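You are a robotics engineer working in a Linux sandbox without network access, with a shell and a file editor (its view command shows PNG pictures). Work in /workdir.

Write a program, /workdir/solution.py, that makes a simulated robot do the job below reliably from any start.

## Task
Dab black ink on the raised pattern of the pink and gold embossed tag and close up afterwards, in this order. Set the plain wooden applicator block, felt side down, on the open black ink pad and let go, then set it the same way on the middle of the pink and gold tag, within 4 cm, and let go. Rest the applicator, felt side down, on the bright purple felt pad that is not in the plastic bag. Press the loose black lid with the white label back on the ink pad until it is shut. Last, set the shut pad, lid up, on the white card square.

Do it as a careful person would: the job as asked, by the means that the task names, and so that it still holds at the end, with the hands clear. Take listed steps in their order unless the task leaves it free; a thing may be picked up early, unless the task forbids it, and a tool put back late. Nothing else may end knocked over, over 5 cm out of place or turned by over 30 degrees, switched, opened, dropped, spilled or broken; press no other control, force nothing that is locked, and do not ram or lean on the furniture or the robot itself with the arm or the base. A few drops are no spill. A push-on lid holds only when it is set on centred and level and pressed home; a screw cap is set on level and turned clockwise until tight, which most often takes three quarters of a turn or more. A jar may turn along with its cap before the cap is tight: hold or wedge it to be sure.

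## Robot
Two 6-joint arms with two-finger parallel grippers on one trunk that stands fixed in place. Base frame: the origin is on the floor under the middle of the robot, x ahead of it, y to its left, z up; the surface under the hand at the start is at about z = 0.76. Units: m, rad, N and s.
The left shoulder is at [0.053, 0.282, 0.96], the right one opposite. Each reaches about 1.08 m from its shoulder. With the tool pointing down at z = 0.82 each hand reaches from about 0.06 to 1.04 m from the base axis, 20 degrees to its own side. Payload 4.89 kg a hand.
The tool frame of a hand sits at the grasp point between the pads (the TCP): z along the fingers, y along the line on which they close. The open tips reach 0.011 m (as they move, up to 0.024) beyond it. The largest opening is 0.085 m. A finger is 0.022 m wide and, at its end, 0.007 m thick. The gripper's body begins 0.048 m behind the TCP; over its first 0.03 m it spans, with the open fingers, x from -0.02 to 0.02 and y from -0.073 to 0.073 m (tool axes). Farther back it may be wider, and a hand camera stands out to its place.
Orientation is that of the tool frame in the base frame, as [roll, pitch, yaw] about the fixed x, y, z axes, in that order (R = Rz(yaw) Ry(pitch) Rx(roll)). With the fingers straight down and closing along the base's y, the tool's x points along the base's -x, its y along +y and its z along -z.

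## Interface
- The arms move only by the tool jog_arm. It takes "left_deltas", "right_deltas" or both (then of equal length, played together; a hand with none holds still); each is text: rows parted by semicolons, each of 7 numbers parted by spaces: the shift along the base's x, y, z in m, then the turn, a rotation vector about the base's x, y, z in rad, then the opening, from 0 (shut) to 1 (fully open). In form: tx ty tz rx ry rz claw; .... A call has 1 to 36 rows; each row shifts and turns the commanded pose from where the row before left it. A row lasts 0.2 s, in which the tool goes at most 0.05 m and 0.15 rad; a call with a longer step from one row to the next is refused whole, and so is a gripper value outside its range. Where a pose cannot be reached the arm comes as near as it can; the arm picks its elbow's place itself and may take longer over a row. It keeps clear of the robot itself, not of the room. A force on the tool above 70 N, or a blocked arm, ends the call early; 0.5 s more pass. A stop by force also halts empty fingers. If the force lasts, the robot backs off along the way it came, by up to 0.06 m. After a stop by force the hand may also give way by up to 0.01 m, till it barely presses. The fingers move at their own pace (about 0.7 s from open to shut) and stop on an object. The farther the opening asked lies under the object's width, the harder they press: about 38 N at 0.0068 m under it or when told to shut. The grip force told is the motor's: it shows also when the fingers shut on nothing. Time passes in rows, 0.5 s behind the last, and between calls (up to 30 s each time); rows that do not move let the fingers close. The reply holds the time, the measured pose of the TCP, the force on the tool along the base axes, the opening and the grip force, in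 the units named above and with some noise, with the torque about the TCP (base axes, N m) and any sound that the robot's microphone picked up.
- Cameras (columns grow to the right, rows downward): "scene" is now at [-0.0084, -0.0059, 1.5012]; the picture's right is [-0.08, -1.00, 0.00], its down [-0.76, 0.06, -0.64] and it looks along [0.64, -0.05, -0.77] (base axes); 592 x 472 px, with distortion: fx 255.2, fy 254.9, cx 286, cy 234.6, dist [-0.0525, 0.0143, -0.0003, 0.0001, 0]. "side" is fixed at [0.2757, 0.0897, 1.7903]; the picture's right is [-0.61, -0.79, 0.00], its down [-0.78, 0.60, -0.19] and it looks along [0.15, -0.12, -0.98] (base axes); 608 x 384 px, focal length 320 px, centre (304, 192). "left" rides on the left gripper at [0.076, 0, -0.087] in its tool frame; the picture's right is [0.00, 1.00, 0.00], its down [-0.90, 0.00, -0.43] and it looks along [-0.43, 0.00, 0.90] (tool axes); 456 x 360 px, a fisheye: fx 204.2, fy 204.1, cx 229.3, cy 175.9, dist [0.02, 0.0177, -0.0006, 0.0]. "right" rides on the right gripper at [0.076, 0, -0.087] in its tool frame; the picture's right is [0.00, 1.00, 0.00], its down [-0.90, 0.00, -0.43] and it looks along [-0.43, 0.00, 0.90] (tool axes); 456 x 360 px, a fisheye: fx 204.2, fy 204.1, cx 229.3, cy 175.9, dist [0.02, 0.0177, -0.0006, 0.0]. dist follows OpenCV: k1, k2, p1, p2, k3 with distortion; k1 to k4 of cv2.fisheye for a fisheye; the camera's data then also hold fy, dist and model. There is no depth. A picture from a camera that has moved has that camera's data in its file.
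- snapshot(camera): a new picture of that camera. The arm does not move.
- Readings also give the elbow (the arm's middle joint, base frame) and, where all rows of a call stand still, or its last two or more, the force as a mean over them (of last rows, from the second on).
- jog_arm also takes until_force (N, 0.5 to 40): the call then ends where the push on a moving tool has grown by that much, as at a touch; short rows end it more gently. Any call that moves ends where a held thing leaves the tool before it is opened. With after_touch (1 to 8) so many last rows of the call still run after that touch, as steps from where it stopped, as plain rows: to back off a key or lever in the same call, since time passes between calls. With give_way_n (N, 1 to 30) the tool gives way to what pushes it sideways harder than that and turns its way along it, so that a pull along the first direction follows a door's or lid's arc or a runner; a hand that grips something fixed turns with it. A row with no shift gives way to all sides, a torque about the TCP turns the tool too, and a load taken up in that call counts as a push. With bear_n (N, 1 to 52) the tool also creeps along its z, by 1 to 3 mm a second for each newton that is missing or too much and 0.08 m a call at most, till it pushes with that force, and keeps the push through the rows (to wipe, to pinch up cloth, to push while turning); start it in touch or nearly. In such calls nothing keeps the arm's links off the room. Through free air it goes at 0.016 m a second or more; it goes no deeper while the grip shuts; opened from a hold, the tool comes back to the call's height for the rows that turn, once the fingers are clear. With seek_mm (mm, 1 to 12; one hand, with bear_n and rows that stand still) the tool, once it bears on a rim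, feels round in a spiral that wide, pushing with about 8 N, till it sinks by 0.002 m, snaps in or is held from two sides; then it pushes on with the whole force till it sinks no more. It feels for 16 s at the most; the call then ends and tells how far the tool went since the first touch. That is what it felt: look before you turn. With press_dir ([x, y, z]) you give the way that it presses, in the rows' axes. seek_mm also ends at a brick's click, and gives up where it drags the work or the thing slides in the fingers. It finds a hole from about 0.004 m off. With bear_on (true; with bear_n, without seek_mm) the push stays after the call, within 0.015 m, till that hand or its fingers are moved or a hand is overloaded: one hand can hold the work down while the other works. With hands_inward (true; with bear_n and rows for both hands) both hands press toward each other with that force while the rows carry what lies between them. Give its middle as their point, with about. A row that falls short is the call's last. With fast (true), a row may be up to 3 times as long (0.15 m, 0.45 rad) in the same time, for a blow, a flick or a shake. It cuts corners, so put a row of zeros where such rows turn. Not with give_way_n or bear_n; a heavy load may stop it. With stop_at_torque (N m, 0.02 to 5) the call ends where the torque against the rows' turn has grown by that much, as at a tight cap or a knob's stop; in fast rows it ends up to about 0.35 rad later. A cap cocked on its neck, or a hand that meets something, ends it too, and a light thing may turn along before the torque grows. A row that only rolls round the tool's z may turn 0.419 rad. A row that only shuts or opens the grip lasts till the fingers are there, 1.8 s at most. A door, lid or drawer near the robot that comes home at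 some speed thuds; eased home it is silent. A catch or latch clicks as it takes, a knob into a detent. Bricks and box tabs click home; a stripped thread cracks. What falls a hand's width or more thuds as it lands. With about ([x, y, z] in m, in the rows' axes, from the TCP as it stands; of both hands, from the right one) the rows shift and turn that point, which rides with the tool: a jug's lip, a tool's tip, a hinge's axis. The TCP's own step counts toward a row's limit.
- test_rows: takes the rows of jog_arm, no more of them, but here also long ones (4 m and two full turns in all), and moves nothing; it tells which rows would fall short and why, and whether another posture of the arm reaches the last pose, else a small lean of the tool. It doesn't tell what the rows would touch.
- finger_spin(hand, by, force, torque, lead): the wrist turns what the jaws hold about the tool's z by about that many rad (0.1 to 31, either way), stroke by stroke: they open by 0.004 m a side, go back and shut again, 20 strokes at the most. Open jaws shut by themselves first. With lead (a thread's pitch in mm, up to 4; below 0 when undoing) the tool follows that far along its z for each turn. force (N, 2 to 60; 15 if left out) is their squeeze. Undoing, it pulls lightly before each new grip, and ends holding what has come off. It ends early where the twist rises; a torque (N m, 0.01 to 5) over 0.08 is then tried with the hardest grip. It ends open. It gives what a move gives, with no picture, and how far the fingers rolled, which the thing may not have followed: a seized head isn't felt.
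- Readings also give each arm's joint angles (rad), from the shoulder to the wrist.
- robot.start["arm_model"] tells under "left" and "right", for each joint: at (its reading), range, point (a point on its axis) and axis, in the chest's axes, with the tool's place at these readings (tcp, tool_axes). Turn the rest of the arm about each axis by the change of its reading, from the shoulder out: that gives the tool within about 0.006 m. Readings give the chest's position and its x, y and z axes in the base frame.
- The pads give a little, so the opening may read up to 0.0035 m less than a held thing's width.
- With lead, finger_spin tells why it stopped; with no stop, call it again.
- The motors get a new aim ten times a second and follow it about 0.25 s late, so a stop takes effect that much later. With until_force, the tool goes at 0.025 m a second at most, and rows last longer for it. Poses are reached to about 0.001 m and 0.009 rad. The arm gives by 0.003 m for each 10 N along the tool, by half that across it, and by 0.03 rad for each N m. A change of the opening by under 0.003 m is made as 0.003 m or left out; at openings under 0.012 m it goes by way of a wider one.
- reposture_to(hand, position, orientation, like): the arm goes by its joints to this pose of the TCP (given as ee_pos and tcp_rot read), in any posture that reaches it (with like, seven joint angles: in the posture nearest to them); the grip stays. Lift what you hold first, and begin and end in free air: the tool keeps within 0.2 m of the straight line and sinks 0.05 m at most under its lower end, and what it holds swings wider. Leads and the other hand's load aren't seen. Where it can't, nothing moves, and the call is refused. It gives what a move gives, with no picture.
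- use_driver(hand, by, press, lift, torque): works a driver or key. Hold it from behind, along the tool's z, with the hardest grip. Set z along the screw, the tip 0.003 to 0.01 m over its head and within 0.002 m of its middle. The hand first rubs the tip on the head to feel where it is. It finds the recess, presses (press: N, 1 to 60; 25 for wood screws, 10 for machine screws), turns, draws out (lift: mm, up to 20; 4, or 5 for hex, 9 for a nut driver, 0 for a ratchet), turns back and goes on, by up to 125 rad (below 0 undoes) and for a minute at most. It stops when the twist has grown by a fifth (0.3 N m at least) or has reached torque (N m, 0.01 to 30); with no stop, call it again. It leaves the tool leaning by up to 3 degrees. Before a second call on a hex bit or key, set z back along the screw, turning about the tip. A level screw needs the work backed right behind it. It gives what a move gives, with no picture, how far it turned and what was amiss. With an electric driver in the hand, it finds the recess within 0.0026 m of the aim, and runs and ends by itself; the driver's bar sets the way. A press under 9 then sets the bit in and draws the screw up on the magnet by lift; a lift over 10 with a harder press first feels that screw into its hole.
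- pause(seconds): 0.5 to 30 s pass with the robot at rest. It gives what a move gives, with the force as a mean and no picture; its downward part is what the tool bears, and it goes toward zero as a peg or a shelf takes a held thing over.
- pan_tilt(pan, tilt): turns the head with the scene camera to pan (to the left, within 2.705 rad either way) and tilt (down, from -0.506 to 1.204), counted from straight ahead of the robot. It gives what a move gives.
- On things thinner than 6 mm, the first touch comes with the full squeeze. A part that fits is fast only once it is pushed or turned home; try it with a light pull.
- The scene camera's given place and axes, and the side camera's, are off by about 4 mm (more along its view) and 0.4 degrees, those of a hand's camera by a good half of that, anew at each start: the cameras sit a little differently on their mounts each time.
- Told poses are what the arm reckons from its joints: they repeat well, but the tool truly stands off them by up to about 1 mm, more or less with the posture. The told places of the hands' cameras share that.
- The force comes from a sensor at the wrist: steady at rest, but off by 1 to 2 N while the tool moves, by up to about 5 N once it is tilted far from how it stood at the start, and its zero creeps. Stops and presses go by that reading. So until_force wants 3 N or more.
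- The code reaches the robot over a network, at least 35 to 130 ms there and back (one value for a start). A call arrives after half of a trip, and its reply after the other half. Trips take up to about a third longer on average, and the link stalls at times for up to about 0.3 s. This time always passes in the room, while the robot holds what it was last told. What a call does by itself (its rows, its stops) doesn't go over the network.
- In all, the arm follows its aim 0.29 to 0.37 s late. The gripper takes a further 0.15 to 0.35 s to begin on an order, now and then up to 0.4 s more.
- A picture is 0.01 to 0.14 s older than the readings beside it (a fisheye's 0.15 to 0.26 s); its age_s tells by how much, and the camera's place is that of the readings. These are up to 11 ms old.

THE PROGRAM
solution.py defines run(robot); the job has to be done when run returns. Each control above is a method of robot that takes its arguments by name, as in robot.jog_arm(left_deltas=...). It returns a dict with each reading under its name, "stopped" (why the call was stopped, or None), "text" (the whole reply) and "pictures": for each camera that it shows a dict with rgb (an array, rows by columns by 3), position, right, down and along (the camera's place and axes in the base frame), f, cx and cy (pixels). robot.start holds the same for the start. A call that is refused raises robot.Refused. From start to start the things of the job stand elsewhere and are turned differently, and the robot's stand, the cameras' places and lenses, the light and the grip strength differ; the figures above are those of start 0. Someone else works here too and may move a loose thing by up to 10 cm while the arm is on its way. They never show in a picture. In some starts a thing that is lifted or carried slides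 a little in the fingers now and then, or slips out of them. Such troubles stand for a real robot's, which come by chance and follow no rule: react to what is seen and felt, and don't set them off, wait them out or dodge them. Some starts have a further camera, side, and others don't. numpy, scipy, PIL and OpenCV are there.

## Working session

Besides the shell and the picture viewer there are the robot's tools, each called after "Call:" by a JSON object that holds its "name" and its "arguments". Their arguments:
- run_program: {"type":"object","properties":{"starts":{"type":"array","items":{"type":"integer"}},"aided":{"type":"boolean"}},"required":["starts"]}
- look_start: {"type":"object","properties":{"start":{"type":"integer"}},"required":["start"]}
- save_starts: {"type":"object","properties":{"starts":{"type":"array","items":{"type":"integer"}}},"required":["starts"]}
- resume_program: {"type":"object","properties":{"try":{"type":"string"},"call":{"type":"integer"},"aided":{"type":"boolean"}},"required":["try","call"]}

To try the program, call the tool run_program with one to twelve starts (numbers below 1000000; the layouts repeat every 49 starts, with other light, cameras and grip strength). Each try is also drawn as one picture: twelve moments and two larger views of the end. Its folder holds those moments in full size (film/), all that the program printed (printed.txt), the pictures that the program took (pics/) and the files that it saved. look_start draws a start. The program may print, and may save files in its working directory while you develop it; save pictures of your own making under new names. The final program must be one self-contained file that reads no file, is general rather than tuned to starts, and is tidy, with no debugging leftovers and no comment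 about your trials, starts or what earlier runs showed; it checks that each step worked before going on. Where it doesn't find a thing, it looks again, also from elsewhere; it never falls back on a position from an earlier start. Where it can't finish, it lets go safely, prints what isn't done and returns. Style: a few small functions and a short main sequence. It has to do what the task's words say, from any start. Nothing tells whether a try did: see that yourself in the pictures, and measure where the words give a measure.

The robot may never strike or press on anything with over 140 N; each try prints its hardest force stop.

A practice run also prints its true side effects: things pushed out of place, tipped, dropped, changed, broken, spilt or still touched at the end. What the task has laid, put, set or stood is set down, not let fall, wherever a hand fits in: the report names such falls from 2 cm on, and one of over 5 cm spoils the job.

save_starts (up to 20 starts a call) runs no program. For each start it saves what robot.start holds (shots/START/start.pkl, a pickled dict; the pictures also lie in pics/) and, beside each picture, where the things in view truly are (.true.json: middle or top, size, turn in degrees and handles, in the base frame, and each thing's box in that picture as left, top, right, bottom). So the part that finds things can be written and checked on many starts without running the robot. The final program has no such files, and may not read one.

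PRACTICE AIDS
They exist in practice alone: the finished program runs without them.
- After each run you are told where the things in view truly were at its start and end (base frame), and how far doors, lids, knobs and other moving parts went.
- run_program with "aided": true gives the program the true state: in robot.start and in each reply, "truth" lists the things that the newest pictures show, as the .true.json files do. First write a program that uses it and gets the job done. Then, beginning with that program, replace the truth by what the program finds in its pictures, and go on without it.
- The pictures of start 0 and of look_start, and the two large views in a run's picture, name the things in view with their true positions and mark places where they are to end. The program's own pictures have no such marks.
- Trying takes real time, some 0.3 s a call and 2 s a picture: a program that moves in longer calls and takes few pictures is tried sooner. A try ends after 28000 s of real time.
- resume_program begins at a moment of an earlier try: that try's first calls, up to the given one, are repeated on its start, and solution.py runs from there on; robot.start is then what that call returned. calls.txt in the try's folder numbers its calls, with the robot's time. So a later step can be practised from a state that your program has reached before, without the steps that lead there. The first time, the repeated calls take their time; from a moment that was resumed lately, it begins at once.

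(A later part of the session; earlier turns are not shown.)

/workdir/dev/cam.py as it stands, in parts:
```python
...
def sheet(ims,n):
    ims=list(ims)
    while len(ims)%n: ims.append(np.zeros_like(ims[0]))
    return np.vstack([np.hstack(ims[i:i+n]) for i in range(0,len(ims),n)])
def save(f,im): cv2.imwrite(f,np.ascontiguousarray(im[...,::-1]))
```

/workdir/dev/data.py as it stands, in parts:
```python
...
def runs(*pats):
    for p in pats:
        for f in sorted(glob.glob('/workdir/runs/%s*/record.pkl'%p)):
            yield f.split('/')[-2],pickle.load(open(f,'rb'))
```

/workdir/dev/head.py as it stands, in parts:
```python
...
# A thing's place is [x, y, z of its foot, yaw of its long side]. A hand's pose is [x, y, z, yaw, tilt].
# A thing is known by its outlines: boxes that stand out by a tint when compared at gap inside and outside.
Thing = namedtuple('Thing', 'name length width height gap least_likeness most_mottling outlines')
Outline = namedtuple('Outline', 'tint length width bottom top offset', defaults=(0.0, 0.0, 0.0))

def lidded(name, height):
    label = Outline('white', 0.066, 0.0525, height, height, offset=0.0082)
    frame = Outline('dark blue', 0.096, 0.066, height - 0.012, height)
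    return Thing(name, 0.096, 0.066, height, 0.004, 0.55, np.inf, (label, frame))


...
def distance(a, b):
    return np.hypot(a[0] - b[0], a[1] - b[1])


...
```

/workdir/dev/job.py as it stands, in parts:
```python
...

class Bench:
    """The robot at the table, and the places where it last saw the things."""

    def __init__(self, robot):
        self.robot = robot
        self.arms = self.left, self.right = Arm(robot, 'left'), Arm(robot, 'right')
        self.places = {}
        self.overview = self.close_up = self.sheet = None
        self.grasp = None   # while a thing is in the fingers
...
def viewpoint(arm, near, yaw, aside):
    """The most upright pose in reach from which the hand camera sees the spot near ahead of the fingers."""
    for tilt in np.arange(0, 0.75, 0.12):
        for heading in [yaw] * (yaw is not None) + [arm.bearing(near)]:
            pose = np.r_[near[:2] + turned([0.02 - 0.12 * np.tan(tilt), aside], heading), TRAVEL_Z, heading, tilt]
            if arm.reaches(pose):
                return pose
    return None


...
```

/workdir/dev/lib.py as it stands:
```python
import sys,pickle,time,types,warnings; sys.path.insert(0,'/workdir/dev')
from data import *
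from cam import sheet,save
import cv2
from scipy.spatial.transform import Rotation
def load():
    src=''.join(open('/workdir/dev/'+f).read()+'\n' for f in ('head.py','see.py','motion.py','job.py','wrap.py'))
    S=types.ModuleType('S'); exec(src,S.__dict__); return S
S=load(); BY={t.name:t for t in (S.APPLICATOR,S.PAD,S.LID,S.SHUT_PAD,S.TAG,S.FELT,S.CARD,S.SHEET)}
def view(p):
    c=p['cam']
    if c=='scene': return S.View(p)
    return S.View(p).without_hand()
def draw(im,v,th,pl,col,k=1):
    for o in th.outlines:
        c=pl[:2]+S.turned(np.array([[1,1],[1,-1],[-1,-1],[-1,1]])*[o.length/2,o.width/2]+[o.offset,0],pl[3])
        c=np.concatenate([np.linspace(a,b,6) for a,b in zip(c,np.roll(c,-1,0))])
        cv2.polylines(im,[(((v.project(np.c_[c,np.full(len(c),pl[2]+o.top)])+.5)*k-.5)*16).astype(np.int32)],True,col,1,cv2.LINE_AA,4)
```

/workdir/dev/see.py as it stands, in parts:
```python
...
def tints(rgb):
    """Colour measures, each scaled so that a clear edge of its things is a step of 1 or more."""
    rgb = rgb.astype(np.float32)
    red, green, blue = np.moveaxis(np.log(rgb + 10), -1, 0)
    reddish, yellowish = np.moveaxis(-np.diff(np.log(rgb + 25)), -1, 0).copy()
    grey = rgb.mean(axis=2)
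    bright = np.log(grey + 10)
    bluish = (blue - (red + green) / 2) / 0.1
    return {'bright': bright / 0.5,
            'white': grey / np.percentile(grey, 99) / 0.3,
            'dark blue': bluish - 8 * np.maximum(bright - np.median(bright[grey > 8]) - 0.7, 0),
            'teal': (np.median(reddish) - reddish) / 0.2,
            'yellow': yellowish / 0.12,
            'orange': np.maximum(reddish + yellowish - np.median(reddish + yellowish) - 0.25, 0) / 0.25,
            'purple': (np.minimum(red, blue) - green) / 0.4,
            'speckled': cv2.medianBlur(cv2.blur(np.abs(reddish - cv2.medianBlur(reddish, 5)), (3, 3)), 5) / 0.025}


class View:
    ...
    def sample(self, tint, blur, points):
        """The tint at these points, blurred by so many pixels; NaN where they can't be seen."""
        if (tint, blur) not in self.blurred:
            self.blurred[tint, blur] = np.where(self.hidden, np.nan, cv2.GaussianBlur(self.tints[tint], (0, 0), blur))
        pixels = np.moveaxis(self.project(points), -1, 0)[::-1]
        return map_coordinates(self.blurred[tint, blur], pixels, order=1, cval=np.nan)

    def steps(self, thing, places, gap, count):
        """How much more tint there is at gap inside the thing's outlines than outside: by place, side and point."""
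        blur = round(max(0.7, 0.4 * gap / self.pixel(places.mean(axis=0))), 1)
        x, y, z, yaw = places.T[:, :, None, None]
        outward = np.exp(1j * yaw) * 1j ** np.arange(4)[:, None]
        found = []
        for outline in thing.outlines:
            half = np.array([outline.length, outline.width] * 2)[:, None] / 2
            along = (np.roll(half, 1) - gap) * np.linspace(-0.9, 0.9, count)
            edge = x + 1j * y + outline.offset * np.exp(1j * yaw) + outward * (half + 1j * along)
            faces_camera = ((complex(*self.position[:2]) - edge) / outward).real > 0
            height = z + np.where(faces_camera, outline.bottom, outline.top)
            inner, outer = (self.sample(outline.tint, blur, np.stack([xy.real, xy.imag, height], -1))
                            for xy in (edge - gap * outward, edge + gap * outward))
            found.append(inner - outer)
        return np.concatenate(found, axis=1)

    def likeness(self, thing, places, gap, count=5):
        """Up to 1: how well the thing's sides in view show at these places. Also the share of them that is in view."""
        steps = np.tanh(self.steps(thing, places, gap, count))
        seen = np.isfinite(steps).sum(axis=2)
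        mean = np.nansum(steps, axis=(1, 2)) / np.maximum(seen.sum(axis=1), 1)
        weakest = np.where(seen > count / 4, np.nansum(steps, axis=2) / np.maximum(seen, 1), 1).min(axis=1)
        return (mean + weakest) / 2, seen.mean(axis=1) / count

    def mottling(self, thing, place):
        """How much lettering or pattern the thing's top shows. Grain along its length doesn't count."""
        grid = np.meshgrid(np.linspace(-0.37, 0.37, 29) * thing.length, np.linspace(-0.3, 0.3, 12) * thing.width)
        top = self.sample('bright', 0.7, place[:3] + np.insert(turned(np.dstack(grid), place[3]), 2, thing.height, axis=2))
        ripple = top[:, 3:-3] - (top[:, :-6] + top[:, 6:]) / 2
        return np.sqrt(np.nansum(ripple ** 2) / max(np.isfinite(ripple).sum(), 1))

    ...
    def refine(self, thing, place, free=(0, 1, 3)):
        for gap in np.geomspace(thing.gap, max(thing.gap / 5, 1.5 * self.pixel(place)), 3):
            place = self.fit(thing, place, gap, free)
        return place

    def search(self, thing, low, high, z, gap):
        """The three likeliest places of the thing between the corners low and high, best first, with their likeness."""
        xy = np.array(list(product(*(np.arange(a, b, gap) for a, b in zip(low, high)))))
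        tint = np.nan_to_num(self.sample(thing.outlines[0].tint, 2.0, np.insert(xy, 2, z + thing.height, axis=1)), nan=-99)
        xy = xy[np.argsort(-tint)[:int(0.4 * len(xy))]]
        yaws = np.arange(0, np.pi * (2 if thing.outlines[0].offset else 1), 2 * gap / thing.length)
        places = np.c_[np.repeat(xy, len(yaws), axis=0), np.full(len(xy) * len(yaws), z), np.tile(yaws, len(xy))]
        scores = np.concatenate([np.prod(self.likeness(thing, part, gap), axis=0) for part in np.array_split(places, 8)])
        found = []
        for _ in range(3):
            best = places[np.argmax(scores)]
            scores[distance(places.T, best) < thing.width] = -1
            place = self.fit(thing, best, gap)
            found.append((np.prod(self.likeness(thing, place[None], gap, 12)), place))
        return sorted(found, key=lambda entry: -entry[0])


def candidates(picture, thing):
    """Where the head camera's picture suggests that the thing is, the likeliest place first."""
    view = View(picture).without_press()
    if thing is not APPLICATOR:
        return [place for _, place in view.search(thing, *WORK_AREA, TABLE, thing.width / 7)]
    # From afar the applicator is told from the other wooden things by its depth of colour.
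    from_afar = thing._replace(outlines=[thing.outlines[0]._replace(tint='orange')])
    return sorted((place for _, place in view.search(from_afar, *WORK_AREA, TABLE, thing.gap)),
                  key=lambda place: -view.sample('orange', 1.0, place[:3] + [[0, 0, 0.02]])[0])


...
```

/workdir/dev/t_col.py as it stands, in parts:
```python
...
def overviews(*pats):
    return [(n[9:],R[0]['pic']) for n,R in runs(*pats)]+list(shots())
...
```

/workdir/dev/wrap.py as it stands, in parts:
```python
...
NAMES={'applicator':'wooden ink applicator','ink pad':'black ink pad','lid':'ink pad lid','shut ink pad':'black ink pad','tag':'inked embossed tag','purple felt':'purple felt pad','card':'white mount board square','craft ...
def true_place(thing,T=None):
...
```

Call:
{"name": "run_program", "arguments": {"starts": [177,185,157,164,173,186], "aided": true}}

```text
start 177: the program ran to its end; ended at 376 s after 162 calls; force stops 0; side effects: none; picture: runs/024_start177/film.png
truly, at the start (base frame, m): wooden ink applicator middle [0.986, 0.068, 0.773], turned -84.0 degrees; black ink pad middle [0.629, -0.256, 0.768], turned 119.0 degrees; inked embossed tag middle [0.498, 0.313, 0.761], turned 172.0 degrees; purple felt pad middle [0.916, 0.074, 0.761], its own corners [[0.891, 0.081, 0.761], [0.916, 0.053, 0.761], [0.936, 0.063, 0.761], [0.918, 0.097, 0.761]], 100% lying open; white mount board square middle [0.438, -0.184, 0.761], turned -24.0 degrees; fluted lid middle [0.671, 0.289, 0.78], turned -120.0 degrees; upper die middle [0.812, -0.435, 0.848], slid to -0.0 (shut 0.0, open 0.038); embossing powder jar middle [0.671, 0.289, 0.771], turned -120.0 degrees; press lever middle [0.868, -0.435, 0.997], turned to -0.0 degrees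 (shut 0.0, open 80.0); embossing press middle [0.82, -0.435, 0.837], turned -90.0 degrees; smooth foil tag middle [0.83, -0.261, 0.761], turned -94.0 degrees; green felt pad middle [0.794, 0.285, 0.77], its own corners [[0.773, 0.295, 0.766], [0.789, 0.263, 0.771], [0.813, 0.273, 0.774], [0.801, 0.307, 0.77]], 100% lying open; tan felt pad middle [0.79, 0.287, 0.767], its own corners [[0.772, 0.303, 0.763], [0.784, 0.266, 0.768], [0.807, 0.273, 0.771], [0.799, 0.309, 0.766]], 100% lying open; foil tape roll middle [0.756, 0.347, 0.768], turned -90.0 degrees; clean felt pad middle [0.795, 0.277, 0.763], its own corners [[0.785, 0.298, 0.762], [0.771, 0.276, 0.764], [0.805, 0.256, 0.765], [0.82, 0.278, 0.762]], 100% lying open; clean felt pad middle [0.802, 0.279, 0.767], its own corners [[0.792, 0.293, 0.764], [0.789, 0.264, 0.766], [0.812, 0.264, 0.769], [0.817, 0.294, 0.769]], 100% lying open
truly, at the end (base frame, m): wooden ink applicator middle [0.917, 0.068, 0.776], turned -50.0 degrees; black ink pad middle [0.438, -0.182, 0.77], turned -114.0 degrees; inked embossed tag middle [0.498, 0.313, 0.761], turned 172.0 degrees; purple felt pad middle [0.916, 0.075, 0.761], its own corners [[0.891, 0.083, 0.761], [0.916, 0.053, 0.761], [0.935, 0.063, 0.761], [0.918, 0.098, 0.761]], 100% lying open; white mount board square middle [0.438, -0.184, 0.761], turned -24.0 degrees; ink pad lid middle [0.438, -0.182, 0.776], turned -114.0 degrees; fluted lid middle [0.671, 0.289, 0.78], turned -120.0 degrees
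truly, parts that move: upper die slides from 0 (shut) to 38 (open) mm: -0 at the start, -0 to -0 on the way, -0 at the end; press lever turns from 0 (shut) to 80 (open) degrees: -0 at the start, -0 to -0 on the way, -0 at the end; heat tool switch slides from 0 (shut) to 10 (open) mm: 0 at the start, 0 to 0 on the way, 0 at the end
Could not shut the ink pad: the lid is not to be seen
Could not shut the ink pad: the lid is not to be seen

start 185: the program ran to its end; ended at 687 s after 274 calls; force stops 0; side effects: none; picture: runs/024_start185/film.png
truly, at the start (base frame, m): wooden ink applicator middle [0.933, 0.11, 0.773], turned 45.0 degrees; black ink pad middle [0.612, -0.078, 0.768], turned 120.0 degrees; inked embossed tag middle [0.338, 0.234, 0.761], turned -170.0 degrees; purple felt pad middle [0.866, 0.124, 0.761], its own corners [[0.841, 0.131, 0.761], [0.866, 0.103, 0.761], [0.886, 0.113, 0.761], [0.868, 0.147, 0.761]], 100% lying open; white mount board square middle [0.432, -0.298, 0.761], turned -106.0 degrees; press lever middle [0.818, -0.385, 0.997], turned to -0.0 degrees (shut 0.0, open 80.0); upper die middle [0.762, -0.385, 0.848], slid to -0.0 (shut 0.0, open 0.038); lamp head middle [0.735, 0.398, 1.303], turned to -0.0 degrees (shut -30.0, open 30.0); fluted lid middle [0.621, 0.339, 0.78], turned -120.0 degrees; smooth foil tag middle [0.78, -0.211, 0.761], turned -94.0 degrees; embossing press middle [0.77, -0.385, 0.837], turned -90.0 degrees; embossing powder jar middle [0.621, 0.339, 0.771], turned -120.0 degrees; embossed silver tag middle [0.755, -0.099, 0.761], turned -82.0 degrees; green felt pad middle [0.744, 0.335, 0.77], its own corners [[0.723, 0.345, 0.766], [0.739, 0.313, 0.771], [0.764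, 0.323, 0.774], [0.751, 0.357, 0.77]], 100% lying open; clean felt pad middle [0.752, 0.329, 0.767], its own corners [[0.742, 0.343, 0.764], [0.739, 0.314, 0.766], [0.762, 0.314, 0.769], [0.767, 0.344, 0.769]], 100% lying open; clean felt pad middle [0.745, 0.327, 0.763], its own corners [[0.735, 0.348, 0.762], [0.721, 0.326, 0.764], [0.755, 0.307, 0.765], [0.77, 0.328, 0.762]], 100% lying open
truly, at the end (base frame, m): wooden ink applicator middle [0.869, 0.121, 0.776], turned 128.0 degrees; black ink pad middle [0.612, -0.078, 0.768], turned 120.0 degrees; inked embossed tag middle [0.338, 0.233, 0.761], turned -170.0 degrees; purple felt pad middle [0.866, 0.124, 0.762], its own corners [[0.842, 0.132, 0.763], [0.866, 0.102, 0.761], [0.885, 0.112, 0.761], [0.868, 0.146, 0.765]], 100% lying open; white mount board square middle [0.432, -0.298, 0.761], turned -106.0 degrees; fluted lid middle [0.621, 0.339, 0.78], turned -120.0 degrees; embossing powder jar middle [0.621, 0.339, 0.771], turned -120.0 degrees; foil tape roll middle [0.706, 0.397, 0.768], turned -90.0 degrees
truly, parts that move: press lever turns from 0 (shut) to 80 (open) degrees: -0 at the start, -0 to -0 on the way, -0 at the end; upper die slides from 0 (shut) to 38 (open) mm: -0 at the start, -0 to -0 on the way, -0 at the end; lamp head turns from -30 (shut) to 30 (open) degrees: -0 at the start, -0 to -0 on the way, -0 at the end; heat tool switch slides from 0 (shut) to 10 (open) mm: 0 at the start, 0 to 0 on the way, 0 at the end
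Could not shut the ink pad: the lid is not to be seen
Could not shut the ink pad: the lid is not to be seen
Could not shut the ink pad: the lid is not to be seen
Could not shut the ink pad: the lid is not to be seen
Could not shut the ink pad: the lid is not to be seen
Could not shut the ink pad: the lid is not to be seen
Not done: shut the ink pad.
Not done: set the ink pad on the card.

start 157: the program ran to its end; ended at 504 s after 212 calls; force stops 0; side effects: none; picture: runs/024_start157/film.png
truly, at the start (base frame, m): wooden ink applicator middle [1.008, 0.052, 0.773], turned -88.0 degrees; black ink pad middle [0.564, -0.149, 0.768], turned -140.0 degrees; inked embossed tag middle [0.493, 0.367, 0.761], turned 61.0 degrees; purple felt pad middle [0.916, 0.124, 0.761], its own corners [[0.891, 0.131, 0.761], [0.916, 0.103, 0.761], [0.936, 0.113, 0.761], [0.918, 0.147, 0.761]], 100% lying open; white mount board square middle [0.388, -0.33, 0.761], turned -84.0 degrees; fluted lid middle [0.671, 0.339, 0.78], turned -120.0 degrees; ink pad lid middle [0.47, 0.0, 0.766], turned -90.0 degrees; embossing powder jar middle [0.671, 0.339, 0.771], turned -120.0 degrees; upper die middle [0.812, -0.385, 0.848], slid to -0.0 (shut 0.0, open 0.038); embossed silver tag middle [0.805, -0.099, 0.761], turned -82.0 degrees; smooth foil tag middle [0.83, -0.211, 0.761], turned -94.0 degrees; lamp head middle [0.785, 0.398, 1.303], turned to -0.0 degrees (shut -30.0, open 30.0); press lever middle [0.868, -0.385, 0.997], turned to -0.0 degrees (shut 0.0, open 80.0); embossing press middle [0.82, -0.385, 0.837], turned -90.0 degrees; foil tape roll middle [0.756, 0.397, 0.768], turned -90.0 degrees; green felt pad middle [0.794, 0.335, 0.77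], its own corners [[0.773, 0.345, 0.766], [0.789, 0.313, 0.771], [0.814, 0.323, 0.774], [0.801, 0.357, 0.77]], 100% lying open
truly, at the end (base frame, m): wooden ink applicator middle [0.917, 0.125, 0.776], turned -52.0 degrees; black ink pad middle [0.564, -0.149, 0.768], turned -140.0 degrees; inked embossed tag middle [0.493, 0.368, 0.761], turned 61.0 degrees; purple felt pad middle [0.917, 0.124, 0.762], its own corners [[0.891, 0.131, 0.761], [0.917, 0.103, 0.762], [0.936, 0.113, 0.761], [0.917, 0.147, 0.761]], 100% lying open; white mount board square middle [0.388, -0.33, 0.761], turned -84.0 degrees; fluted lid middle [0.671, 0.339, 0.78], turned -120.0 degrees; embossing powder jar middle [0.671, 0.339, 0.771], turned -120.0 degrees
truly, parts that move: upper die slides from 0 (shut) to 38 (open) mm: -0 at the start, -0 to -0 on the way, -0 at the end; lamp head turns from -30 (shut) to 30 (open) degrees: -0 at the start, -0 to -0 on the way, -0 at the end; press lever turns from 0 (shut) to 80 (open) degrees: -0 at the start, -0 to -0 on the way, -0 at the end; heat tool switch slides from 0 (shut) to 10 (open) mm: 0 at the start, 0 to 0 on the way, 0 at the end
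Could not shut the ink pad: the lid is not to be seen
Could not shut the ink pad: the lid is not to be seen
Could not shut the ink pad: the lid is not to be seen
Could not shut the ink pad: the lid is gone
Could not shut the ink pad: the lid is not to be seen
Could not shut the ink pad: the lid is gone
Not done: shut the ink pad.
Not done: set the ink pad on the card.

start 164: the program ran to its end; ended at 805 s after 341 calls; force stops 0; side effects: none; picture: runs/024_start164/film.png
truly, at the start (base frame, m): wooden ink applicator middle [0.976, -0.056, 0.773], turned -6.0 degrees; black ink pad middle [0.567, -0.177, 0.768], turned -60.0 degrees; inked embossed tag middle [0.368, 0.158, 0.761], turned -148.0 degrees; purple felt pad middle [0.866, 0.074, 0.761], its own corners [[0.841, 0.081, 0.761], [0.866, 0.053, 0.761], [0.886, 0.063, 0.761], [0.868, 0.097, 0.761]], 100% lying open; white mount board square middle [0.41, -0.215, 0.761], turned 38.0 degrees; press lever middle [0.818, -0.435, 0.997], turned to -0.0 degrees (shut 0.0, open 80.0); stained craft sheet middle [0.698, 0.075, 0.76], its own corners [[0.552, 0.176, 0.76], [0.566, -0.044, 0.76], [0.844, -0.026, 0.76], [0.83, 0.194, 0.76]], 100% lying open; fluted lid middle [0.621, 0.289, 0.78], turned -120.0 degrees; upper die middle [0.762, -0.435, 0.848], slid to -0.0 (shut 0.0, open 0.038); embossing powder jar middle [0.621, 0.289, 0.771], turned -120.0 degrees; speckled grey felt pad middle [0.776, 0.195, 0.762], its own corners [[0.753, 0.211, 0.761], [0.754, 0.182, 0.762], [0.798, 0.18, 0.762], [0.798, 0.208, 0.761]], 100% lying open; black felt pad middle [0.794, 0.158, 0.762], its own corners [[0.775, 0.173, 0.762], [0.775, 0.145, 0.762], [0.811, 0.142, 0.762], [0.817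, 0.172, 0.762]], 100% lying open; green felt pad middle [0.744, 0.285, 0.77], its own corners [[0.723, 0.295, 0.766], [0.739, 0.263, 0.771], [0.763, 0.273, 0.774], [0.751, 0.307, 0.77]], 100% lying open; tan felt pad middle [0.74, 0.287, 0.767], its own corners [[0.722, 0.303, 0.763], [0.734, 0.266, 0.768], [0.757, 0.273, 0.771], [0.749, 0.309, 0.766]], 100% lying open; clean felt pad middle [0.752, 0.279, 0.767], its own corners [[0.742, 0.293, 0.764], [0.739, 0.264, 0.766], [0.762, 0.264, 0.769], [0.767, 0.294, 0.769]], 100% lying open; clean felt pad middle [0.745, 0.277, 0.763], its own corners [[0.735, 0.298, 0.762], [0.721, 0.276, 0.764], [0.755, 0.257, 0.765], [0.77, 0.278, 0.762]], 100% lying open
truly, at the end (base frame, m): wooden ink applicator middle [0.87, 0.072, 0.776], turned -52.0 degrees; black ink pad middle [0.411, -0.219, 0.77], turned 37.0 degrees; inked embossed tag middle [0.369, 0.158, 0.761], turned -148.0 degrees; purple felt pad middle [0.866, 0.074, 0.762], its own corners [[0.841, 0.08, 0.761], [0.867, 0.053, 0.764], [0.886, 0.064, 0.761], [0.867, 0.097, 0.761]], 100% lying open; white mount board square middle [0.41, -0.215, 0.761], turned 38.0 degrees; ink pad lid middle [0.411, -0.22, 0.777], turned 37.0 degrees; fluted lid middle [0.621, 0.289, 0.78], turned -120.0 degrees; embossing powder jar middle [0.621, 0.289, 0.771], turned -120.0 degrees; upper die middle [0.762, -0.435, 0.848], slid to -0.0 (shut 0.0, open 0.038)
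truly, parts that move: press lever turns from 0 (shut) to 80 (open) degrees: -0 at the start, -0 to -0 on the way, -0 at the end; upper die slides from 0 (shut) to 38 (open) mm: -0 at the start, -0 to -0 on the way, -0 at the end; heat tool switch slides from 0 (shut) to 10 (open) mm: 0 at the start, 0 to 0 on the way, 0 at the end
Could not shut the ink pad: the lid is not to be seen
Could not shut the ink pad: the lid is not to be seen
Could not set the ink pad on the card: the shut ink pad is not on the card
Could not set the ink pad on the card: the shut ink pad is not to be seen
Could not set the ink pad on the card: the shut ink pad is not to be seen
Could not set the ink pad on the card: the shut ink pad is not to be seen
Could not set the ink pad on the card: the shut ink pad is not to be seen
Could not set the ink pad on the card: the shut ink pad is not to be seen
Not done: set the ink pad on the card.

start 173: the program ran to its end; ended at 295 s after 127 calls; force stops 0; side effects: none; picture: runs/024_start173/film.png
truly, at the start (base frame, m): wooden ink applicator middle [1.023, -0.032, 0.773], turned -4.0 degrees; black ink pad middle [0.684, -0.214, 0.768], turned 99.0 degrees; inked embossed tag middle [0.507, 0.289, 0.761], turned -161.0 degrees; purple felt pad middle [0.916, 0.124, 0.761], its own corners [[0.891, 0.131, 0.761], [0.916, 0.103, 0.761], [0.936, 0.113, 0.761], [0.918, 0.147, 0.761]], 100% lying open; white mount board square middle [0.542, -0.234, 0.761], turned 8.0 degrees; press lever middle [0.868, -0.385, 0.997], turned to -0.0 degrees (shut 0.0, open 80.0); upper die middle [0.812, -0.385, 0.848], slid to -0.0 (shut 0.0, open 0.038); embossing press middle [0.82, -0.385, 0.837], turned -90.0 degrees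; fluted lid middle [0.671, 0.339, 0.78], turned -120.0 degrees; embossing powder jar middle [0.671, 0.339, 0.771], turned -120.0 degrees; green felt pad middle [0.794, 0.335, 0.77], its own corners [[0.773, 0.345, 0.766], [0.789, 0.313, 0.771], [0.814, 0.323, 0.774], [0.801, 0.357, 0.77]], 100% lying open; tan felt pad middle [0.79, 0.337, 0.767], its own corners [[0.772, 0.353, 0.763], [0.784, 0.316, 0.768], [0.807, 0.323, 0.771], [0.799, 0.359, 0.766]], 100% lying open; stained craft sheet middle [0.748, 0.125, 0.76], its own corners [[0.602, 0.226, 0.76], [0.616, 0.006, 0.76], [0.894, 0.024, 0.76], [0.88, 0.244, 0.76]], 100% lying open; clean felt pad middle [0.802, 0.329, 0.767], its own corners [[0.792, 0.343, 0.764], [0.789, 0.314, 0.766], [0.812, 0.314, 0.769], [0.817, 0.344, 0.769]], 100% lying open; clean felt pad middle [0.795, 0.327, 0.763], its own corners [[0.785, 0.348, 0.762], [0.771, 0.326, 0.764], [0.805, 0.306, 0.765], [0.82, 0.328, 0.762]], 100% lying open; speckled grey felt pad middle [0.826, 0.245, 0.762], its own corners [[0.803, 0.261, 0.761], [0.804, 0.232, 0.762], [0.848, 0.23, 0.762], [0.848, 0.258, 0.761]], 100% lying open
truly, at the end (base frame, m): wooden ink applicator middle [0.918, 0.117, 0.776], turned 129.0 degrees; black ink pad middle [0.541, -0.236, 0.77], turned 8.0 degrees; inked embossed tag middle [0.507, 0.289, 0.761], turned -160.0 degrees; purple felt pad middle [0.916, 0.124, 0.762], its own corners [[0.891, 0.131, 0.761], [0.916, 0.102, 0.761], [0.935, 0.112, 0.761], [0.917, 0.146, 0.761]], 100% lying open; white mount board square middle [0.542, -0.234, 0.761], turned 8.0 degrees; ink pad lid middle [0.541, -0.236, 0.777], turned -172.0 degrees; fluted lid middle [0.671, 0.339, 0.78], turned -120.0 degrees; embossing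 powder jar middle [0.671, 0.339, 0.771], turned -120.0 degrees
truly, parts that move: press lever turns from 0 (shut) to 80 (open) degrees: -0 at the start, -0 to -0 on the way, -0 at the end; upper die slides from 0 (shut) to 38 (open) mm: -0 at the start, -0 to -0 on the way, -0 at the end; heat tool switch slides from 0 (shut) to 10 (open) mm: 0 at the start, 0 to 0 on the way, 0 at the end
Could not shut the ink pad: the lid is not to be seen

start 186: the program ran to its end; ended at 572 s after 241 calls; force stops 0; side effects: none; picture: runs/024_start186/film.png
truly, at the start (base frame, m): wooden ink applicator middle [1.028, 0.043, 0.773], turned 165.0 degrees; black ink pad middle [0.557, -0.308, 0.768], turned -20.0 degrees; inked embossed tag middle [0.531, 0.356, 0.761], turned 50.0 degrees; purple felt pad middle [0.916, 0.074, 0.761], its own corners [[0.891, 0.081, 0.761], [0.916, 0.053, 0.761], [0.936, 0.063, 0.761], [0.918, 0.097, 0.761]], 100% lying open; white mount board square middle [0.359, -0.258, 0.761], turned 156.0 degrees; upper die middle [0.812, -0.435, 0.848], slid to -0.0 (shut 0.0, open 0.038); press lever middle [0.868, -0.435, 0.997], turned to -0.0 degrees (shut 0.0, open 80.0); fluted lid middle [0.671, 0.289, 0.78], turned -120.0 degrees; embossing powder jar middle [0.671, 0.289, 0.771], turned -120.0 degrees; embossing press middle [0.82, -0.435, 0.837], turned -90.0 degrees; stained craft sheet middle [0.748, 0.075, 0.76], its own corners [[0.602, 0.176, 0.76], [0.616, -0.044, 0.76], [0.894, -0.026, 0.76], [0.88, 0.194, 0.76]], 100% lying open; green felt pad middle [0.794, 0.285, 0.77], its own corners [[0.772, 0.296, 0.766], [0.789, 0.263, 0.771], [0.813, 0.273, 0.774], [0.8, 0.307, 0.77]], 100% lying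 open; tan felt pad middle [0.79, 0.287, 0.767], its own corners [[0.772, 0.303, 0.763], [0.784, 0.266, 0.768], [0.807, 0.273, 0.771], [0.799, 0.309, 0.766]], 100% lying open; clean felt pad middle [0.795, 0.277, 0.763], its own corners [[0.785, 0.298, 0.762], [0.771, 0.276, 0.764], [0.805, 0.257, 0.765], [0.82, 0.278, 0.762]], 100% lying open; clean felt pad middle [0.802, 0.279, 0.767], its own corners [[0.792, 0.293, 0.764], [0.789, 0.264, 0.766], [0.812, 0.265, 0.769], [0.817, 0.294, 0.769]], 100% lying open; speckled grey felt pad middle [0.826, 0.195, 0.762], its own corners [[0.803, 0.211, 0.761], [0.804, 0.182, 0.762], [0.848, 0.18, 0.762], [0.848, 0.208, 0.761]], 100% lying open
truly, at the end (base frame, m): wooden ink applicator middle [0.919, 0.072, 0.776], turned 127.0 degrees; black ink pad middle [0.557, -0.308, 0.768], turned -20.0 degrees; inked embossed tag middle [0.531, 0.356, 0.761], turned 50.0 degrees; purple felt pad middle [0.916, 0.074, 0.762], its own corners [[0.891, 0.081, 0.763], [0.916, 0.053, 0.761], [0.936, 0.063, 0.761], [0.917, 0.097, 0.761]], 100% lying open; white mount board square middle [0.359, -0.258, 0.761], turned 156.0 degrees; fluted lid middle [0.671, 0.289, 0.78], turned -120.0 degrees
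truly, parts that move: upper die slides from 0 (shut) to 38 (open) mm: -0 at the start, -0 to -0 on the way, -0 at the end; press lever turns from 0 (shut) to 80 (open) degrees: -0 at the start, -0 to -0 on the way, -0 at the end; heat tool switch slides from 0 (shut) to 10 (open) mm: 0 at the start, 0 to 0 on the way, 0 at the end
Could not shut the ink pad: the lid is not to be seen
Could not shut the ink pad: the lid is not to be seen
Could not shut the ink pad: the lid is not to be seen
Could not shut the ink pad: the lid is not to be seen
Could not shut the ink pad: the lid is not to be seen
Could not shut the ink pad: the lid is gone
Not done: shut the ink pad.
Not done: set the ink pad on the card.
```

```bash
cd /workdir/dev; for r in 024_start177 024_start185 024_start157 024_start173; do echo $r; grep "candidates lid\|recognise lid" ../runs/$r/log.txt | cut -c1-190 | head -7; done; grep "shut ink pad" ../runs/024_start164/log.txt | cut -c1-190 | head -8
```

```text
024_start177
   candidates lid [[1.0815, -0.2071, 0.76, 2.2376], [1.0886, -0.3188, 0.76, 4.1672], [0.9023, 0.4736, 0.76, 6.0309]] true [0.47, -0.05, 0.76, -1.571] err 631.3 mm 38.2 deg 0.8s
   recognise lid None true [0.47, -0.05, 0.76, -1.571]  0.9s
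   recognise lid None true [0.47, -0.05, 0.76, -1.571]  0.9s
   recognise lid None true [0.47, -0.05, 0.76, -1.571]  0.9s
   recognise lid None true [0.47, -0.05, 0.76, -1.571]  0.9s
   recognise lid None true [0.47, -0.05, 0.76, -1.571]  1.1s
   recognise lid None true [0.47, -0.05, 0.76, -1.571]  1.0s
024_start185
   candidates lid [[1.0211, -0.1614, 0.76, 2.1809], [0.8449, 0.5154, 0.76, 6.0211], [1.0268, -0.2722, 0.76, 4.0723]] true [0.42, 0.0, 0.76, -1.571] err 622.3 mm 35.0 deg 0.8s
   recognise lid None true [0.42, 0.0, 0.76, -1.571]  1.0s
   recognise lid None true [0.42, 0.0, 0.76, -1.571]  1.0s
   recognise lid None true [0.42, 0.0, 0.76, -1.571]  0.9s
   recognise lid None true [0.42, 0.0, 0.76, -1.571]  1.0s
   recognise lid None true [0.42, 0.0, 0.76, -1.571]  1.0s
   recognise lid None true [0.42, 0.0, 0.76, -1.571]  1.0s
024_start157
   candidates lid [[1.0784, -0.1484, 0.76, 2.1556], [0.8483, -0.0729, 0.76, 5.621], [1.0689, -0.2614, 0.76, 6.0746]] true [0.47, 0.0, 0.76, -1.571] err 626.3 mm 33.5 deg 0.8s
   recognise lid None true [0.47, 0.0, 0.76, -1.571]  1.0s
   recognise lid None true [0.47, 0.0, 0.76, -1.571]  1.0s
   recognise lid None true [0.47, 0.0, 0.76, -1.571]  1.0s
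   recognise lid None true [0.47, 0.0, 0.76, -1.571]  1.0s
   recognise lid None true [0.47, 0.0, 0.76, -1.571]  0.9s
   recognise lid None true [0.47, 0.0, 0.76, -1.571]  1.1s
024_start173
   candidates lid [[1.0575, -0.1512, 0.76, 2.1578], [1.0631, -0.2554, 0.76, 4.0409], [0.8541, -0.207, 0.76, 1.2805]] true [0.47, 0.0, 0.76, -1.571] err 606.6 mm 33.6 deg 0.8s
   recognise lid None true [0.47, 0.0, 0.76, -1.571]  0.9s
   recognise lid None true [0.47, 0.0, 0.76, -1.571]  0.9s
   recognise lid None true [0.47, 0.0, 0.76, -1.571]  0.9s
   recognise lid None true [0.47, 0.0, 0.76, -1.571]  0.9s
   recognise lid None true [0.47, 0.0, 0.76, -1.571]  1.0s
   recognise lid None true [0.47, 0.0, 0.76, -1.571]  0.9s
   recognise shut ink pad [0.5672, -0.1712, 0.76, 5.2444] true [0.567, -0.176, 0.76, -1.047] err 4.8 mm 0.5 deg 1.0s
   PLAN shut ink pad card right 0.066 [ 0.567 -0.171  0.789 -1.039  0.   ] [ 0.409 -0.219  0.791  0.656  0.   ] 0.0 None 0.3s
   recognise shut ink pad [0.5638, -0.1768, 0.76, 5.2466] true [0.567, -0.176, 0.76, -1.047] err 3.3 mm 0.6 deg 1.2s
   PLAN shut ink pad card right 0.066 [ 0.564 -0.177  0.789 -1.037  0.   ] [ 0.409 -0.219  0.791  0.656  0.   ] 0.0 None 0.0s
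   recognise shut ink pad None true [0.411, -0.219, 0.762, 0.646]  1.1s
PRINT Could not set the ink pad on the card: the shut ink pad is not on the card
   candidates shut ink pad [[1.0242, -0.2098, 0.76, 2.2049], [0.8508, 0.4925, 0.76, 4.727], [1.0311, -0.3206, 0.76, 3.9671]] true [0.411, -0.219, 0.762, 0.646] err 613.2 mm 89.3 deg 1.0s
   recognise shut ink pad None true [0.411, -0.219, 0.762, 0.646]  1.2s
```

```bash
cd /workdir/dev; python3 - <<'E'
h=open('head.py').read()
h=h.replace("""# A thing is known by its outlines: boxes that stand out by a tint when compared at gap inside and outside.""","""# A thing is known by its outlines: boxes that stand out by one of their tints, compared at gap inside and outside.""")
h=h.replace("'tint length width bottom top offset'","'tints length width bottom top offset'")
import re
h=re.sub(r"Outline\('([a-z ]+)',",r"Outline(['\1'],",h)
h=h.replace("frame = Outline(['dark blue']","frame = Outline(['blue', 'dark']")
h=h.replace("0.004, 0.55, np.inf, (label","0.004, 0.5, np.inf, (label")
h=re.sub(r"Outline\(\['([a-z ]+)'\],",r"Outline(('\1',),",h).replace("['blue', 'dark']","('blue', 'dark')")
open('head.py','w').write(h)
s=open('see.py').read()
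s=s.replace("""            'white': grey / np.percentile(grey, 99) / 0.3,
""","""            'white': white,
            'dark': -white,
            'blue': bluish,
""").replace("""    bluish = (blue""","""    white = grey / np.percentile(grey, 99) / 0.3
    bluish = (blue""")
s=s.replace("""            inner, outer = (self.sample(outline.tint, blur, np.stack([xy.real, xy.imag, height], -1))
                            for xy in (edge - gap * outward, edge + gap * outward))
            found.append(inner - outer)
""","""            pairs = np.array([np.stack([xy.real, xy.imag, height], -1) for xy in (edge + gap * outward, edge - gap * outward)])
            found.append(np.max([np.diff(self.sample(tint, blur, pairs), axis=0)[0] for tint in outline.tints], axis=0))
""")
s=s.replace("thing.outlines[0].tint,","thing.outlines[0].tints[0],").replace("_replace(tint='orange')","_replace(tints=['orange'])")
open('see.py','w').write(s)
E
cat > t_shut3.py <<'E'
from lib import *
from multiprocessing import Pool
np.set_printoptions(suppress=True,linewidth=160,precision=2)
def variants(th):
    lab,fr=th.outlines
    return {'now':th}
def one(a):
    name,R=a; out=[]; seen=set(); done={}
    for r in R:
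        p=r['pic']
        if r['fn']!='recognise' or p['n'] in seen: continue
        seen.add(p['n']); near=np.array(r['args'][0][:2]); lid=S.true_place(S.LID,p['truth']); pad=S.true_place(S.PAD,p['truth'])
        if pad is None or (name=='023_start71' and p['n']>90 and p['n']<130): continue
        shut=S.distance(lid,pad)<0.02; th=S.SHUT_PAD if shut else S.LID; t=pad if shut else lid
        key=(shut,*np.round(near/0.04),*np.round(t[:2]/0.02),p['cam'])
        if key in done: continue
        done[key]=1
        if S.distance(t,near)>0.13 and p['n']%5: continue
        v=view(p); z=t[2] if S.distance(t,near)<0.1 else .76
        for k,tv in variants(th).items():
            got=False
            for sc,pl in v.search(tv,near-.12,near+.12,z,th.gap):
                if sc<0.2: continue
                pl=v.refine(tv,pl); d=S.distance(pl,t); ok=d<0.012
                if ok and got: continue
                got|=ok
                out.append((k,th.name,name[9:],p['n'],ok,round(float(sc),2),round(S.distance(t,near)*1e3),round(d*1e3,1)))
            if not got and S.distance(t,near)<0.13: out.append((k,th.name,name[9:],p['n'],True,0,round(S.distance(t,near)*1e3),-1))
    return out
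if __name__=='__main__':
  cv2.setNumThreads(0); A=sum(Pool(2).map(one,list(runs(*sys.argv[1:])),1),[])
  for k in variants(S.LID):
   for n in ('lid','shut ink pad'):
    T=[a[2:] for a in A if a[:2]==(k,n) and a[4] and a[6]<70]; F=[a[2:] for a in A if a[:2]==(k,n) and not a[4]]; W=[a[2:] for a in A if a[:2]==(k,n) and a[4] and 70<=a[6]<130]
    f=lambda L:' '.join('%s:%d(%.2f n%d d%d)'%(a[0],a[1],*a[3:]) for a in L[:6])
    print(k,n,len(T),'err',np.percentile([a[5] for a in T],[50,90,100]),'\n  weak true',f(sorted(T,key=lambda a:a[3])),'\n  false',f(sorted(F,key=lambda a:-a[3])),'\n  off-centre',len(W),f(sorted(W,key=lambda a:a[3])),np.percentile([a[3] for a in W],[25,50,75]))
E
time python3 t_shut3.py 021 022 023 024 2>&1 | tail -20
```

```text
now lid 36 err [2.45 4.85 5.8 ] 
  weak true 71:126(0.31 n35 d1) 71:113(0.48 n35 d0) 71:94(0.51 n9 d5) 164:60(0.55 n54 d2) 173:89(0.77 n16 d3) 157:162(0.79 n2 d2) 
  false 61:35(0.40 n200 d192) 90:35(0.35 n207 d205) 186:25(0.34 n276 d272) 177:55(0.32 n679 d691) 98:63(0.30 n3 d15) 71:35(0.29 n264 d257) 
  off-centre 12 157:60(0.00 n122 d-1) 157:63(0.00 n122 d-1) 173:60(0.00 n122 d-1) 173:63(0.00 n122 d-1) 177:60(0.00 n86 d-1) 177:70(0.00 n121 d-1) [0.   0.   0.09]
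now shut ink pad 39 err [2.9  4.22 5.4 ] 
  weak true 164:163(0.55 n2 d3) 164:175(0.57 n1 d3) 61:93(0.70 n1 d3) 69:94(0.74 n1 d2) 173:111(0.74 n2 d3) 88:85(0.75 n1 d1) 
  false 100:125(0.37 n101 d17) 164:170(0.35 n836 d873) 69:79(0.34 n2 d14) 75:82(0.31 n1 d85) 173:106(0.29 n2 d115) 61:80(0.26 n264 d280) 
  off-centre 5 100:125(0.00 n101 d-1) 164:173(0.53 n82 d3) 71:140(0.77 n83 d2) 164:177(0.90 n120 d6) 100:127(0.95 n119 d4) [0.53 0.77 0.9 ]
real	2m29.540s
user	4m22.214s
sys	0m12.743s
```

```bash
cd /workdir/dev; cat > show.py <<'E'
from lib import *
np.set_printoptions(suppress=True,linewidth=160,precision=2)
warnings.simplefilter('ignore')
ims=[]
for a in sys.argv[2:]:
    run,n=a.split(':')[:2]; R=next(runs(run))[1]; r=next(r for r in R if r['pic']['n']==int(n)); p=r['pic']; th=BY[(a.split(':')+[sys.argv[1]])[2]]
    v=view(p); t=S.true_place(th,p['truth']); near=np.array(r['args'][0][:2]) if r['fn']!='candidates' else None
    k=2 if near is not None else 1.5
    im=cv2.resize(p['rgb'],None,fx=k,fy=k,interpolation=cv2.INTER_CUBIC)
    F=v.search(th,near-.12,near+.12,t[2] if S.distance(t,near)<.1 else .76,th.gap) if near is not None else [(0,q) for q in S.candidates(p,th)]
    for i,(sc,pl) in enumerate(F):
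        draw(im,v,th,pl,[(255,0,0),(255,160,0),(0,160,255)][i],k)
        if i==0: print(a,round(sc,2),round(S.distance(pl,t)*1e3),np.nanmean(np.tanh(v.steps(th,pl[None],th.gap,12))[0],axis=1),'mot',round(v.mottling(th,pl),2))
    ims.append(im[:500] if near is not None else im[100:600])
save('a.png',sheet(ims,2))
E
python3 show.py lid 024_start157:60 024_start177:60 024_start164:60 "024_start164:163:shut ink pad"
```

```text
024_start157:60 0.15 201 [0.21 0.57 0.03 0.04 0.12 0.43 0.65 0.04] mot 0.12
024_start177:60 0.21 132 [ 0.82 -0.03 -0.01  0.08  0.88  0.98  0.9  -0.02] mot 0.02
024_start164:60 0.55 3 [0.98 0.94 0.98 0.97 0.95 0.57  nan 0.93] mot 0.36
024_start164:163:shut ink pad 0.55 5 [0.94 0.97 0.99 0.97 0.26 0.9  0.91 0.86] mot 0.83
```

View /workdir/dev/a.png

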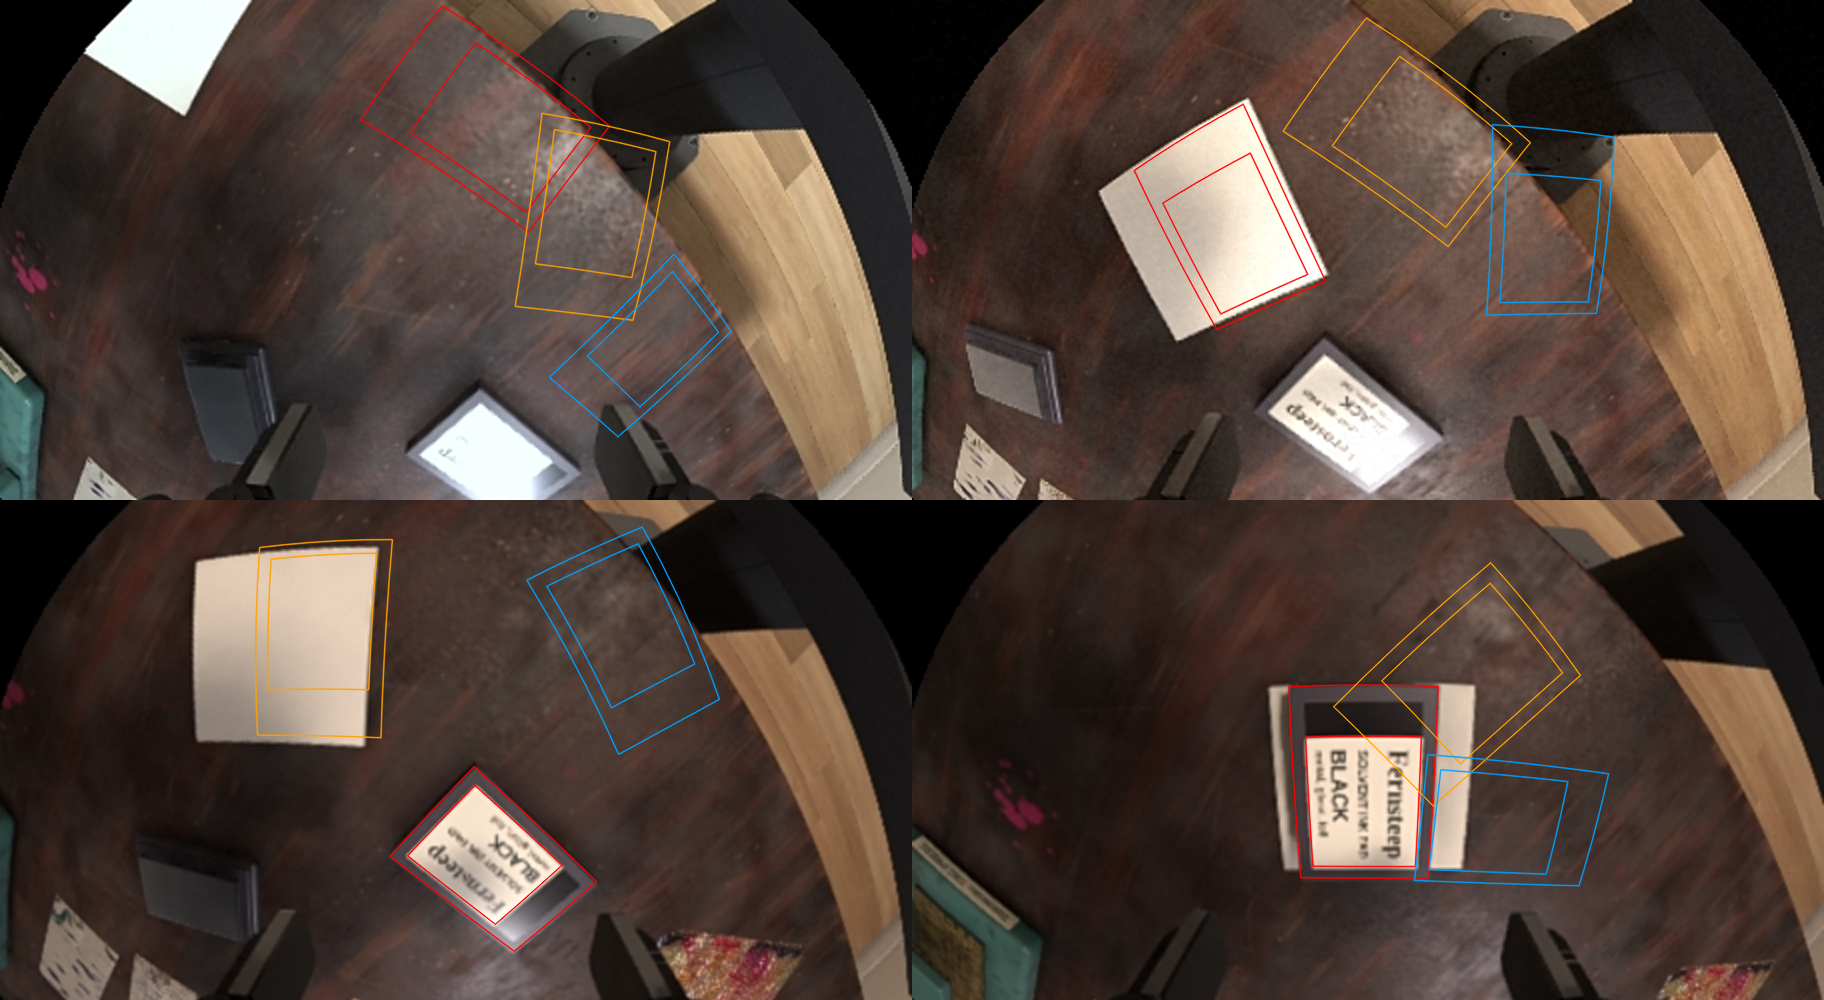

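```bash
cd /workdir/dev; python3 - <<'E'
s=open('see.py').read()
s=s.replace("""        weakest = np.where(seen > count / 4, np.nansum(steps, axis=2) / np.maximum(seen, 1), 1).min(axis=1)
        return (mean + weakest) / 2, seen.mean(axis=1) / count
""","""        sides = np.sort(np.where(seen > count / 4, np.nansum(steps, axis=2) / np.maximum(seen, 1), 1))
        weakest = sides[:, :2 * len(thing.outlines) - 1].mean(axis=1)
        return (mean + weakest) / 2, seen.mean(axis=1) / count
""")
open('see.py','w').write(s)
j=open('job.py').read()
a=j.index("SWEEP = "); b=j.index("class Bench")
j=j[:a]+"""SWEEP = np.array([*product((0.4, 0.52), (-0.3, -0.1, 0.1, 0.3)), *product([0.64], (-0.18, 0.0, 0.18)),
                  *product((0.76, 0.88, 1.0), (0.0, 0.18))])


"""+j[b:]
j=j.replace("sees the spot near ahead of the fingers.","sees the spot near, clear of the fingers.")
open('job.py','w').write(j)
E
cat t_col.py | head -20
cat > t_over5.py <<'E'
from t_col import *
TH=[BY[k] for k in sys.argv[1].split(',')]
def one(a):
    name,p=a; out=[]
    for th in TH:
        t=S.true_place(th,p['truth'])
        if t is None or (S.NAMES[th.name] not in p['shown'] and th is not S.LID): continue
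        if th in (S.SHUT_PAD,S.LID,S.PAD):
            lid,pad=S.true_place(S.LID,p['truth']),S.true_place(S.PAD,p['truth'])
            if (pad is not None and S.distance(lid,pad)<0.02)!=(th is S.SHUT_PAD): continue
        d=[S.distance(pl,t) for pl in S.candidates(p,th)]
        out.append((th.name,name,int(np.argmin(d)) if min(d)<0.03 else -1,min(d)))
    return out
if __name__=='__main__':
    cv2.setNumThreads(0); D=overviews(*sys.argv[2:]); A=sum(Pool(2).map(one,D),[])
    for th in sorted({a[0] for a in A}):
      B=[a for a in A if a[0]==th]
      print(th,len(B),'not first',[(a[1],a[2]) for a in B if a[2]],'err',np.round(np.percentile([a[3]*1e3 for a in B if a[2]>=0],[50,90,100])))
E
time python3 t_shut3.py 021 022 023 024 2>&1 | tail -20; time python3 t_over5.py "lid,shut ink pad,tag" 021 023 024 2>&1 | tail
```

```text
from lib import *
import json
from multiprocessing import Pool
def shots():
    for i in range(49):
        st=pickle.load(open('/workdir/shots/%d/start.pkl'%i,'rb')); p=st['pictures']['scene']; T={}
        for f in sorted(glob.glob('/workdir/shots/%d/pics/*.true.json'%i)):
            J=json.load(open(f))
            for t in (J if isinstance(J,list) else J['things']): T[t['name']]=t
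        J=json.load(open(glob.glob('/workdir/shots/%d/pics/*scene*.true.json'%i)[0]))
        p['truth']=T; p['cam']='scene'; p['shown']=[t['name'] for t in (J if isinstance(J,list) else J['things'])]
        yield 's%d'%i,p
def overviews(*pats):
    return [(n[9:],R[0]['pic']) for n,R in runs(*pats)]+list(shots())
def one(a):
    name,p=a; th=S.APPLICATOR; t=S.true_place(th,p['truth'])
    if t is None or 'wooden ink applicator' not in p['shown']: return []
    v=S.View(p); L=np.log(p['rgb'].astype(np.float32)+25); r,y=np.moveaxis(-np.diff(L),-1,0)
    v.tints.update(r=r-np.median(r),y=y-np.median(y),b=L[...,0]-np.median(L[...,0]))
    off=S.true_place(S.SHEET,p['truth'])[:2]-(0.698,0.125)
now lid 36 err [2.45 4.85 5.8 ] 
  weak true 71:126(0.44 n35 d1) 164:60(0.55 n54 d2) 71:113(0.58 n35 d0) 71:94(0.59 n9 d5) 173:89(0.82 n16 d3) 61:66(0.84 n0 d3) 
  false 71:35(0.57 n264 d257) 61:35(0.52 n200 d192) 177:55(0.47 n679 d691) 186:25(0.47 n276 d270) 90:35(0.45 n207 d205) 100:84(0.45 n4 d19) 
  off-centre 12 157:60(0.00 n122 d-1) 157:63(0.00 n122 d-1) 173:60(0.00 n122 d-1) 173:63(0.00 n122 d-1) 177:60(0.00 n86 d-1) 185:62(0.00 n102 d-1) [0.   0.   0.43]
now shut ink pad 39 err [2.9  4.22 5.4 ] 
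  weak true 61:93(0.73 n1 d3) 88:85(0.75 n1 d1) 164:175(0.75 n1 d3) 173:111(0.77 n2 d3) 177:157(0.77 n1 d1) 69:94(0.78 n1 d2) 
  false 80:78(0.63 n0 d19) 69:79(0.54 n2 d14) 177:142(0.52 n1 d16) 71:79(0.50 n0 d15) 87:91(0.50 n1 d18) 164:170(0.41 n836 d873) 
  off-centre 5 100:125(0.00 n101 d-1) 164:173(0.56 n82 d3) 71:140(0.80 n83 d2) 164:177(0.92 n120 d6) 100:127(0.95 n119 d4) [0.56 0.8  0.92]
lid 68 not first [] err [ 7. 11. 16.]
tag 68 not first [] err [ 8. 14. 18.]
real	2m26.701s
user	4m22.366s
sys	0m11.841s

real	1m21.739s
user	2m23.951s
sys	0m8.335s
```

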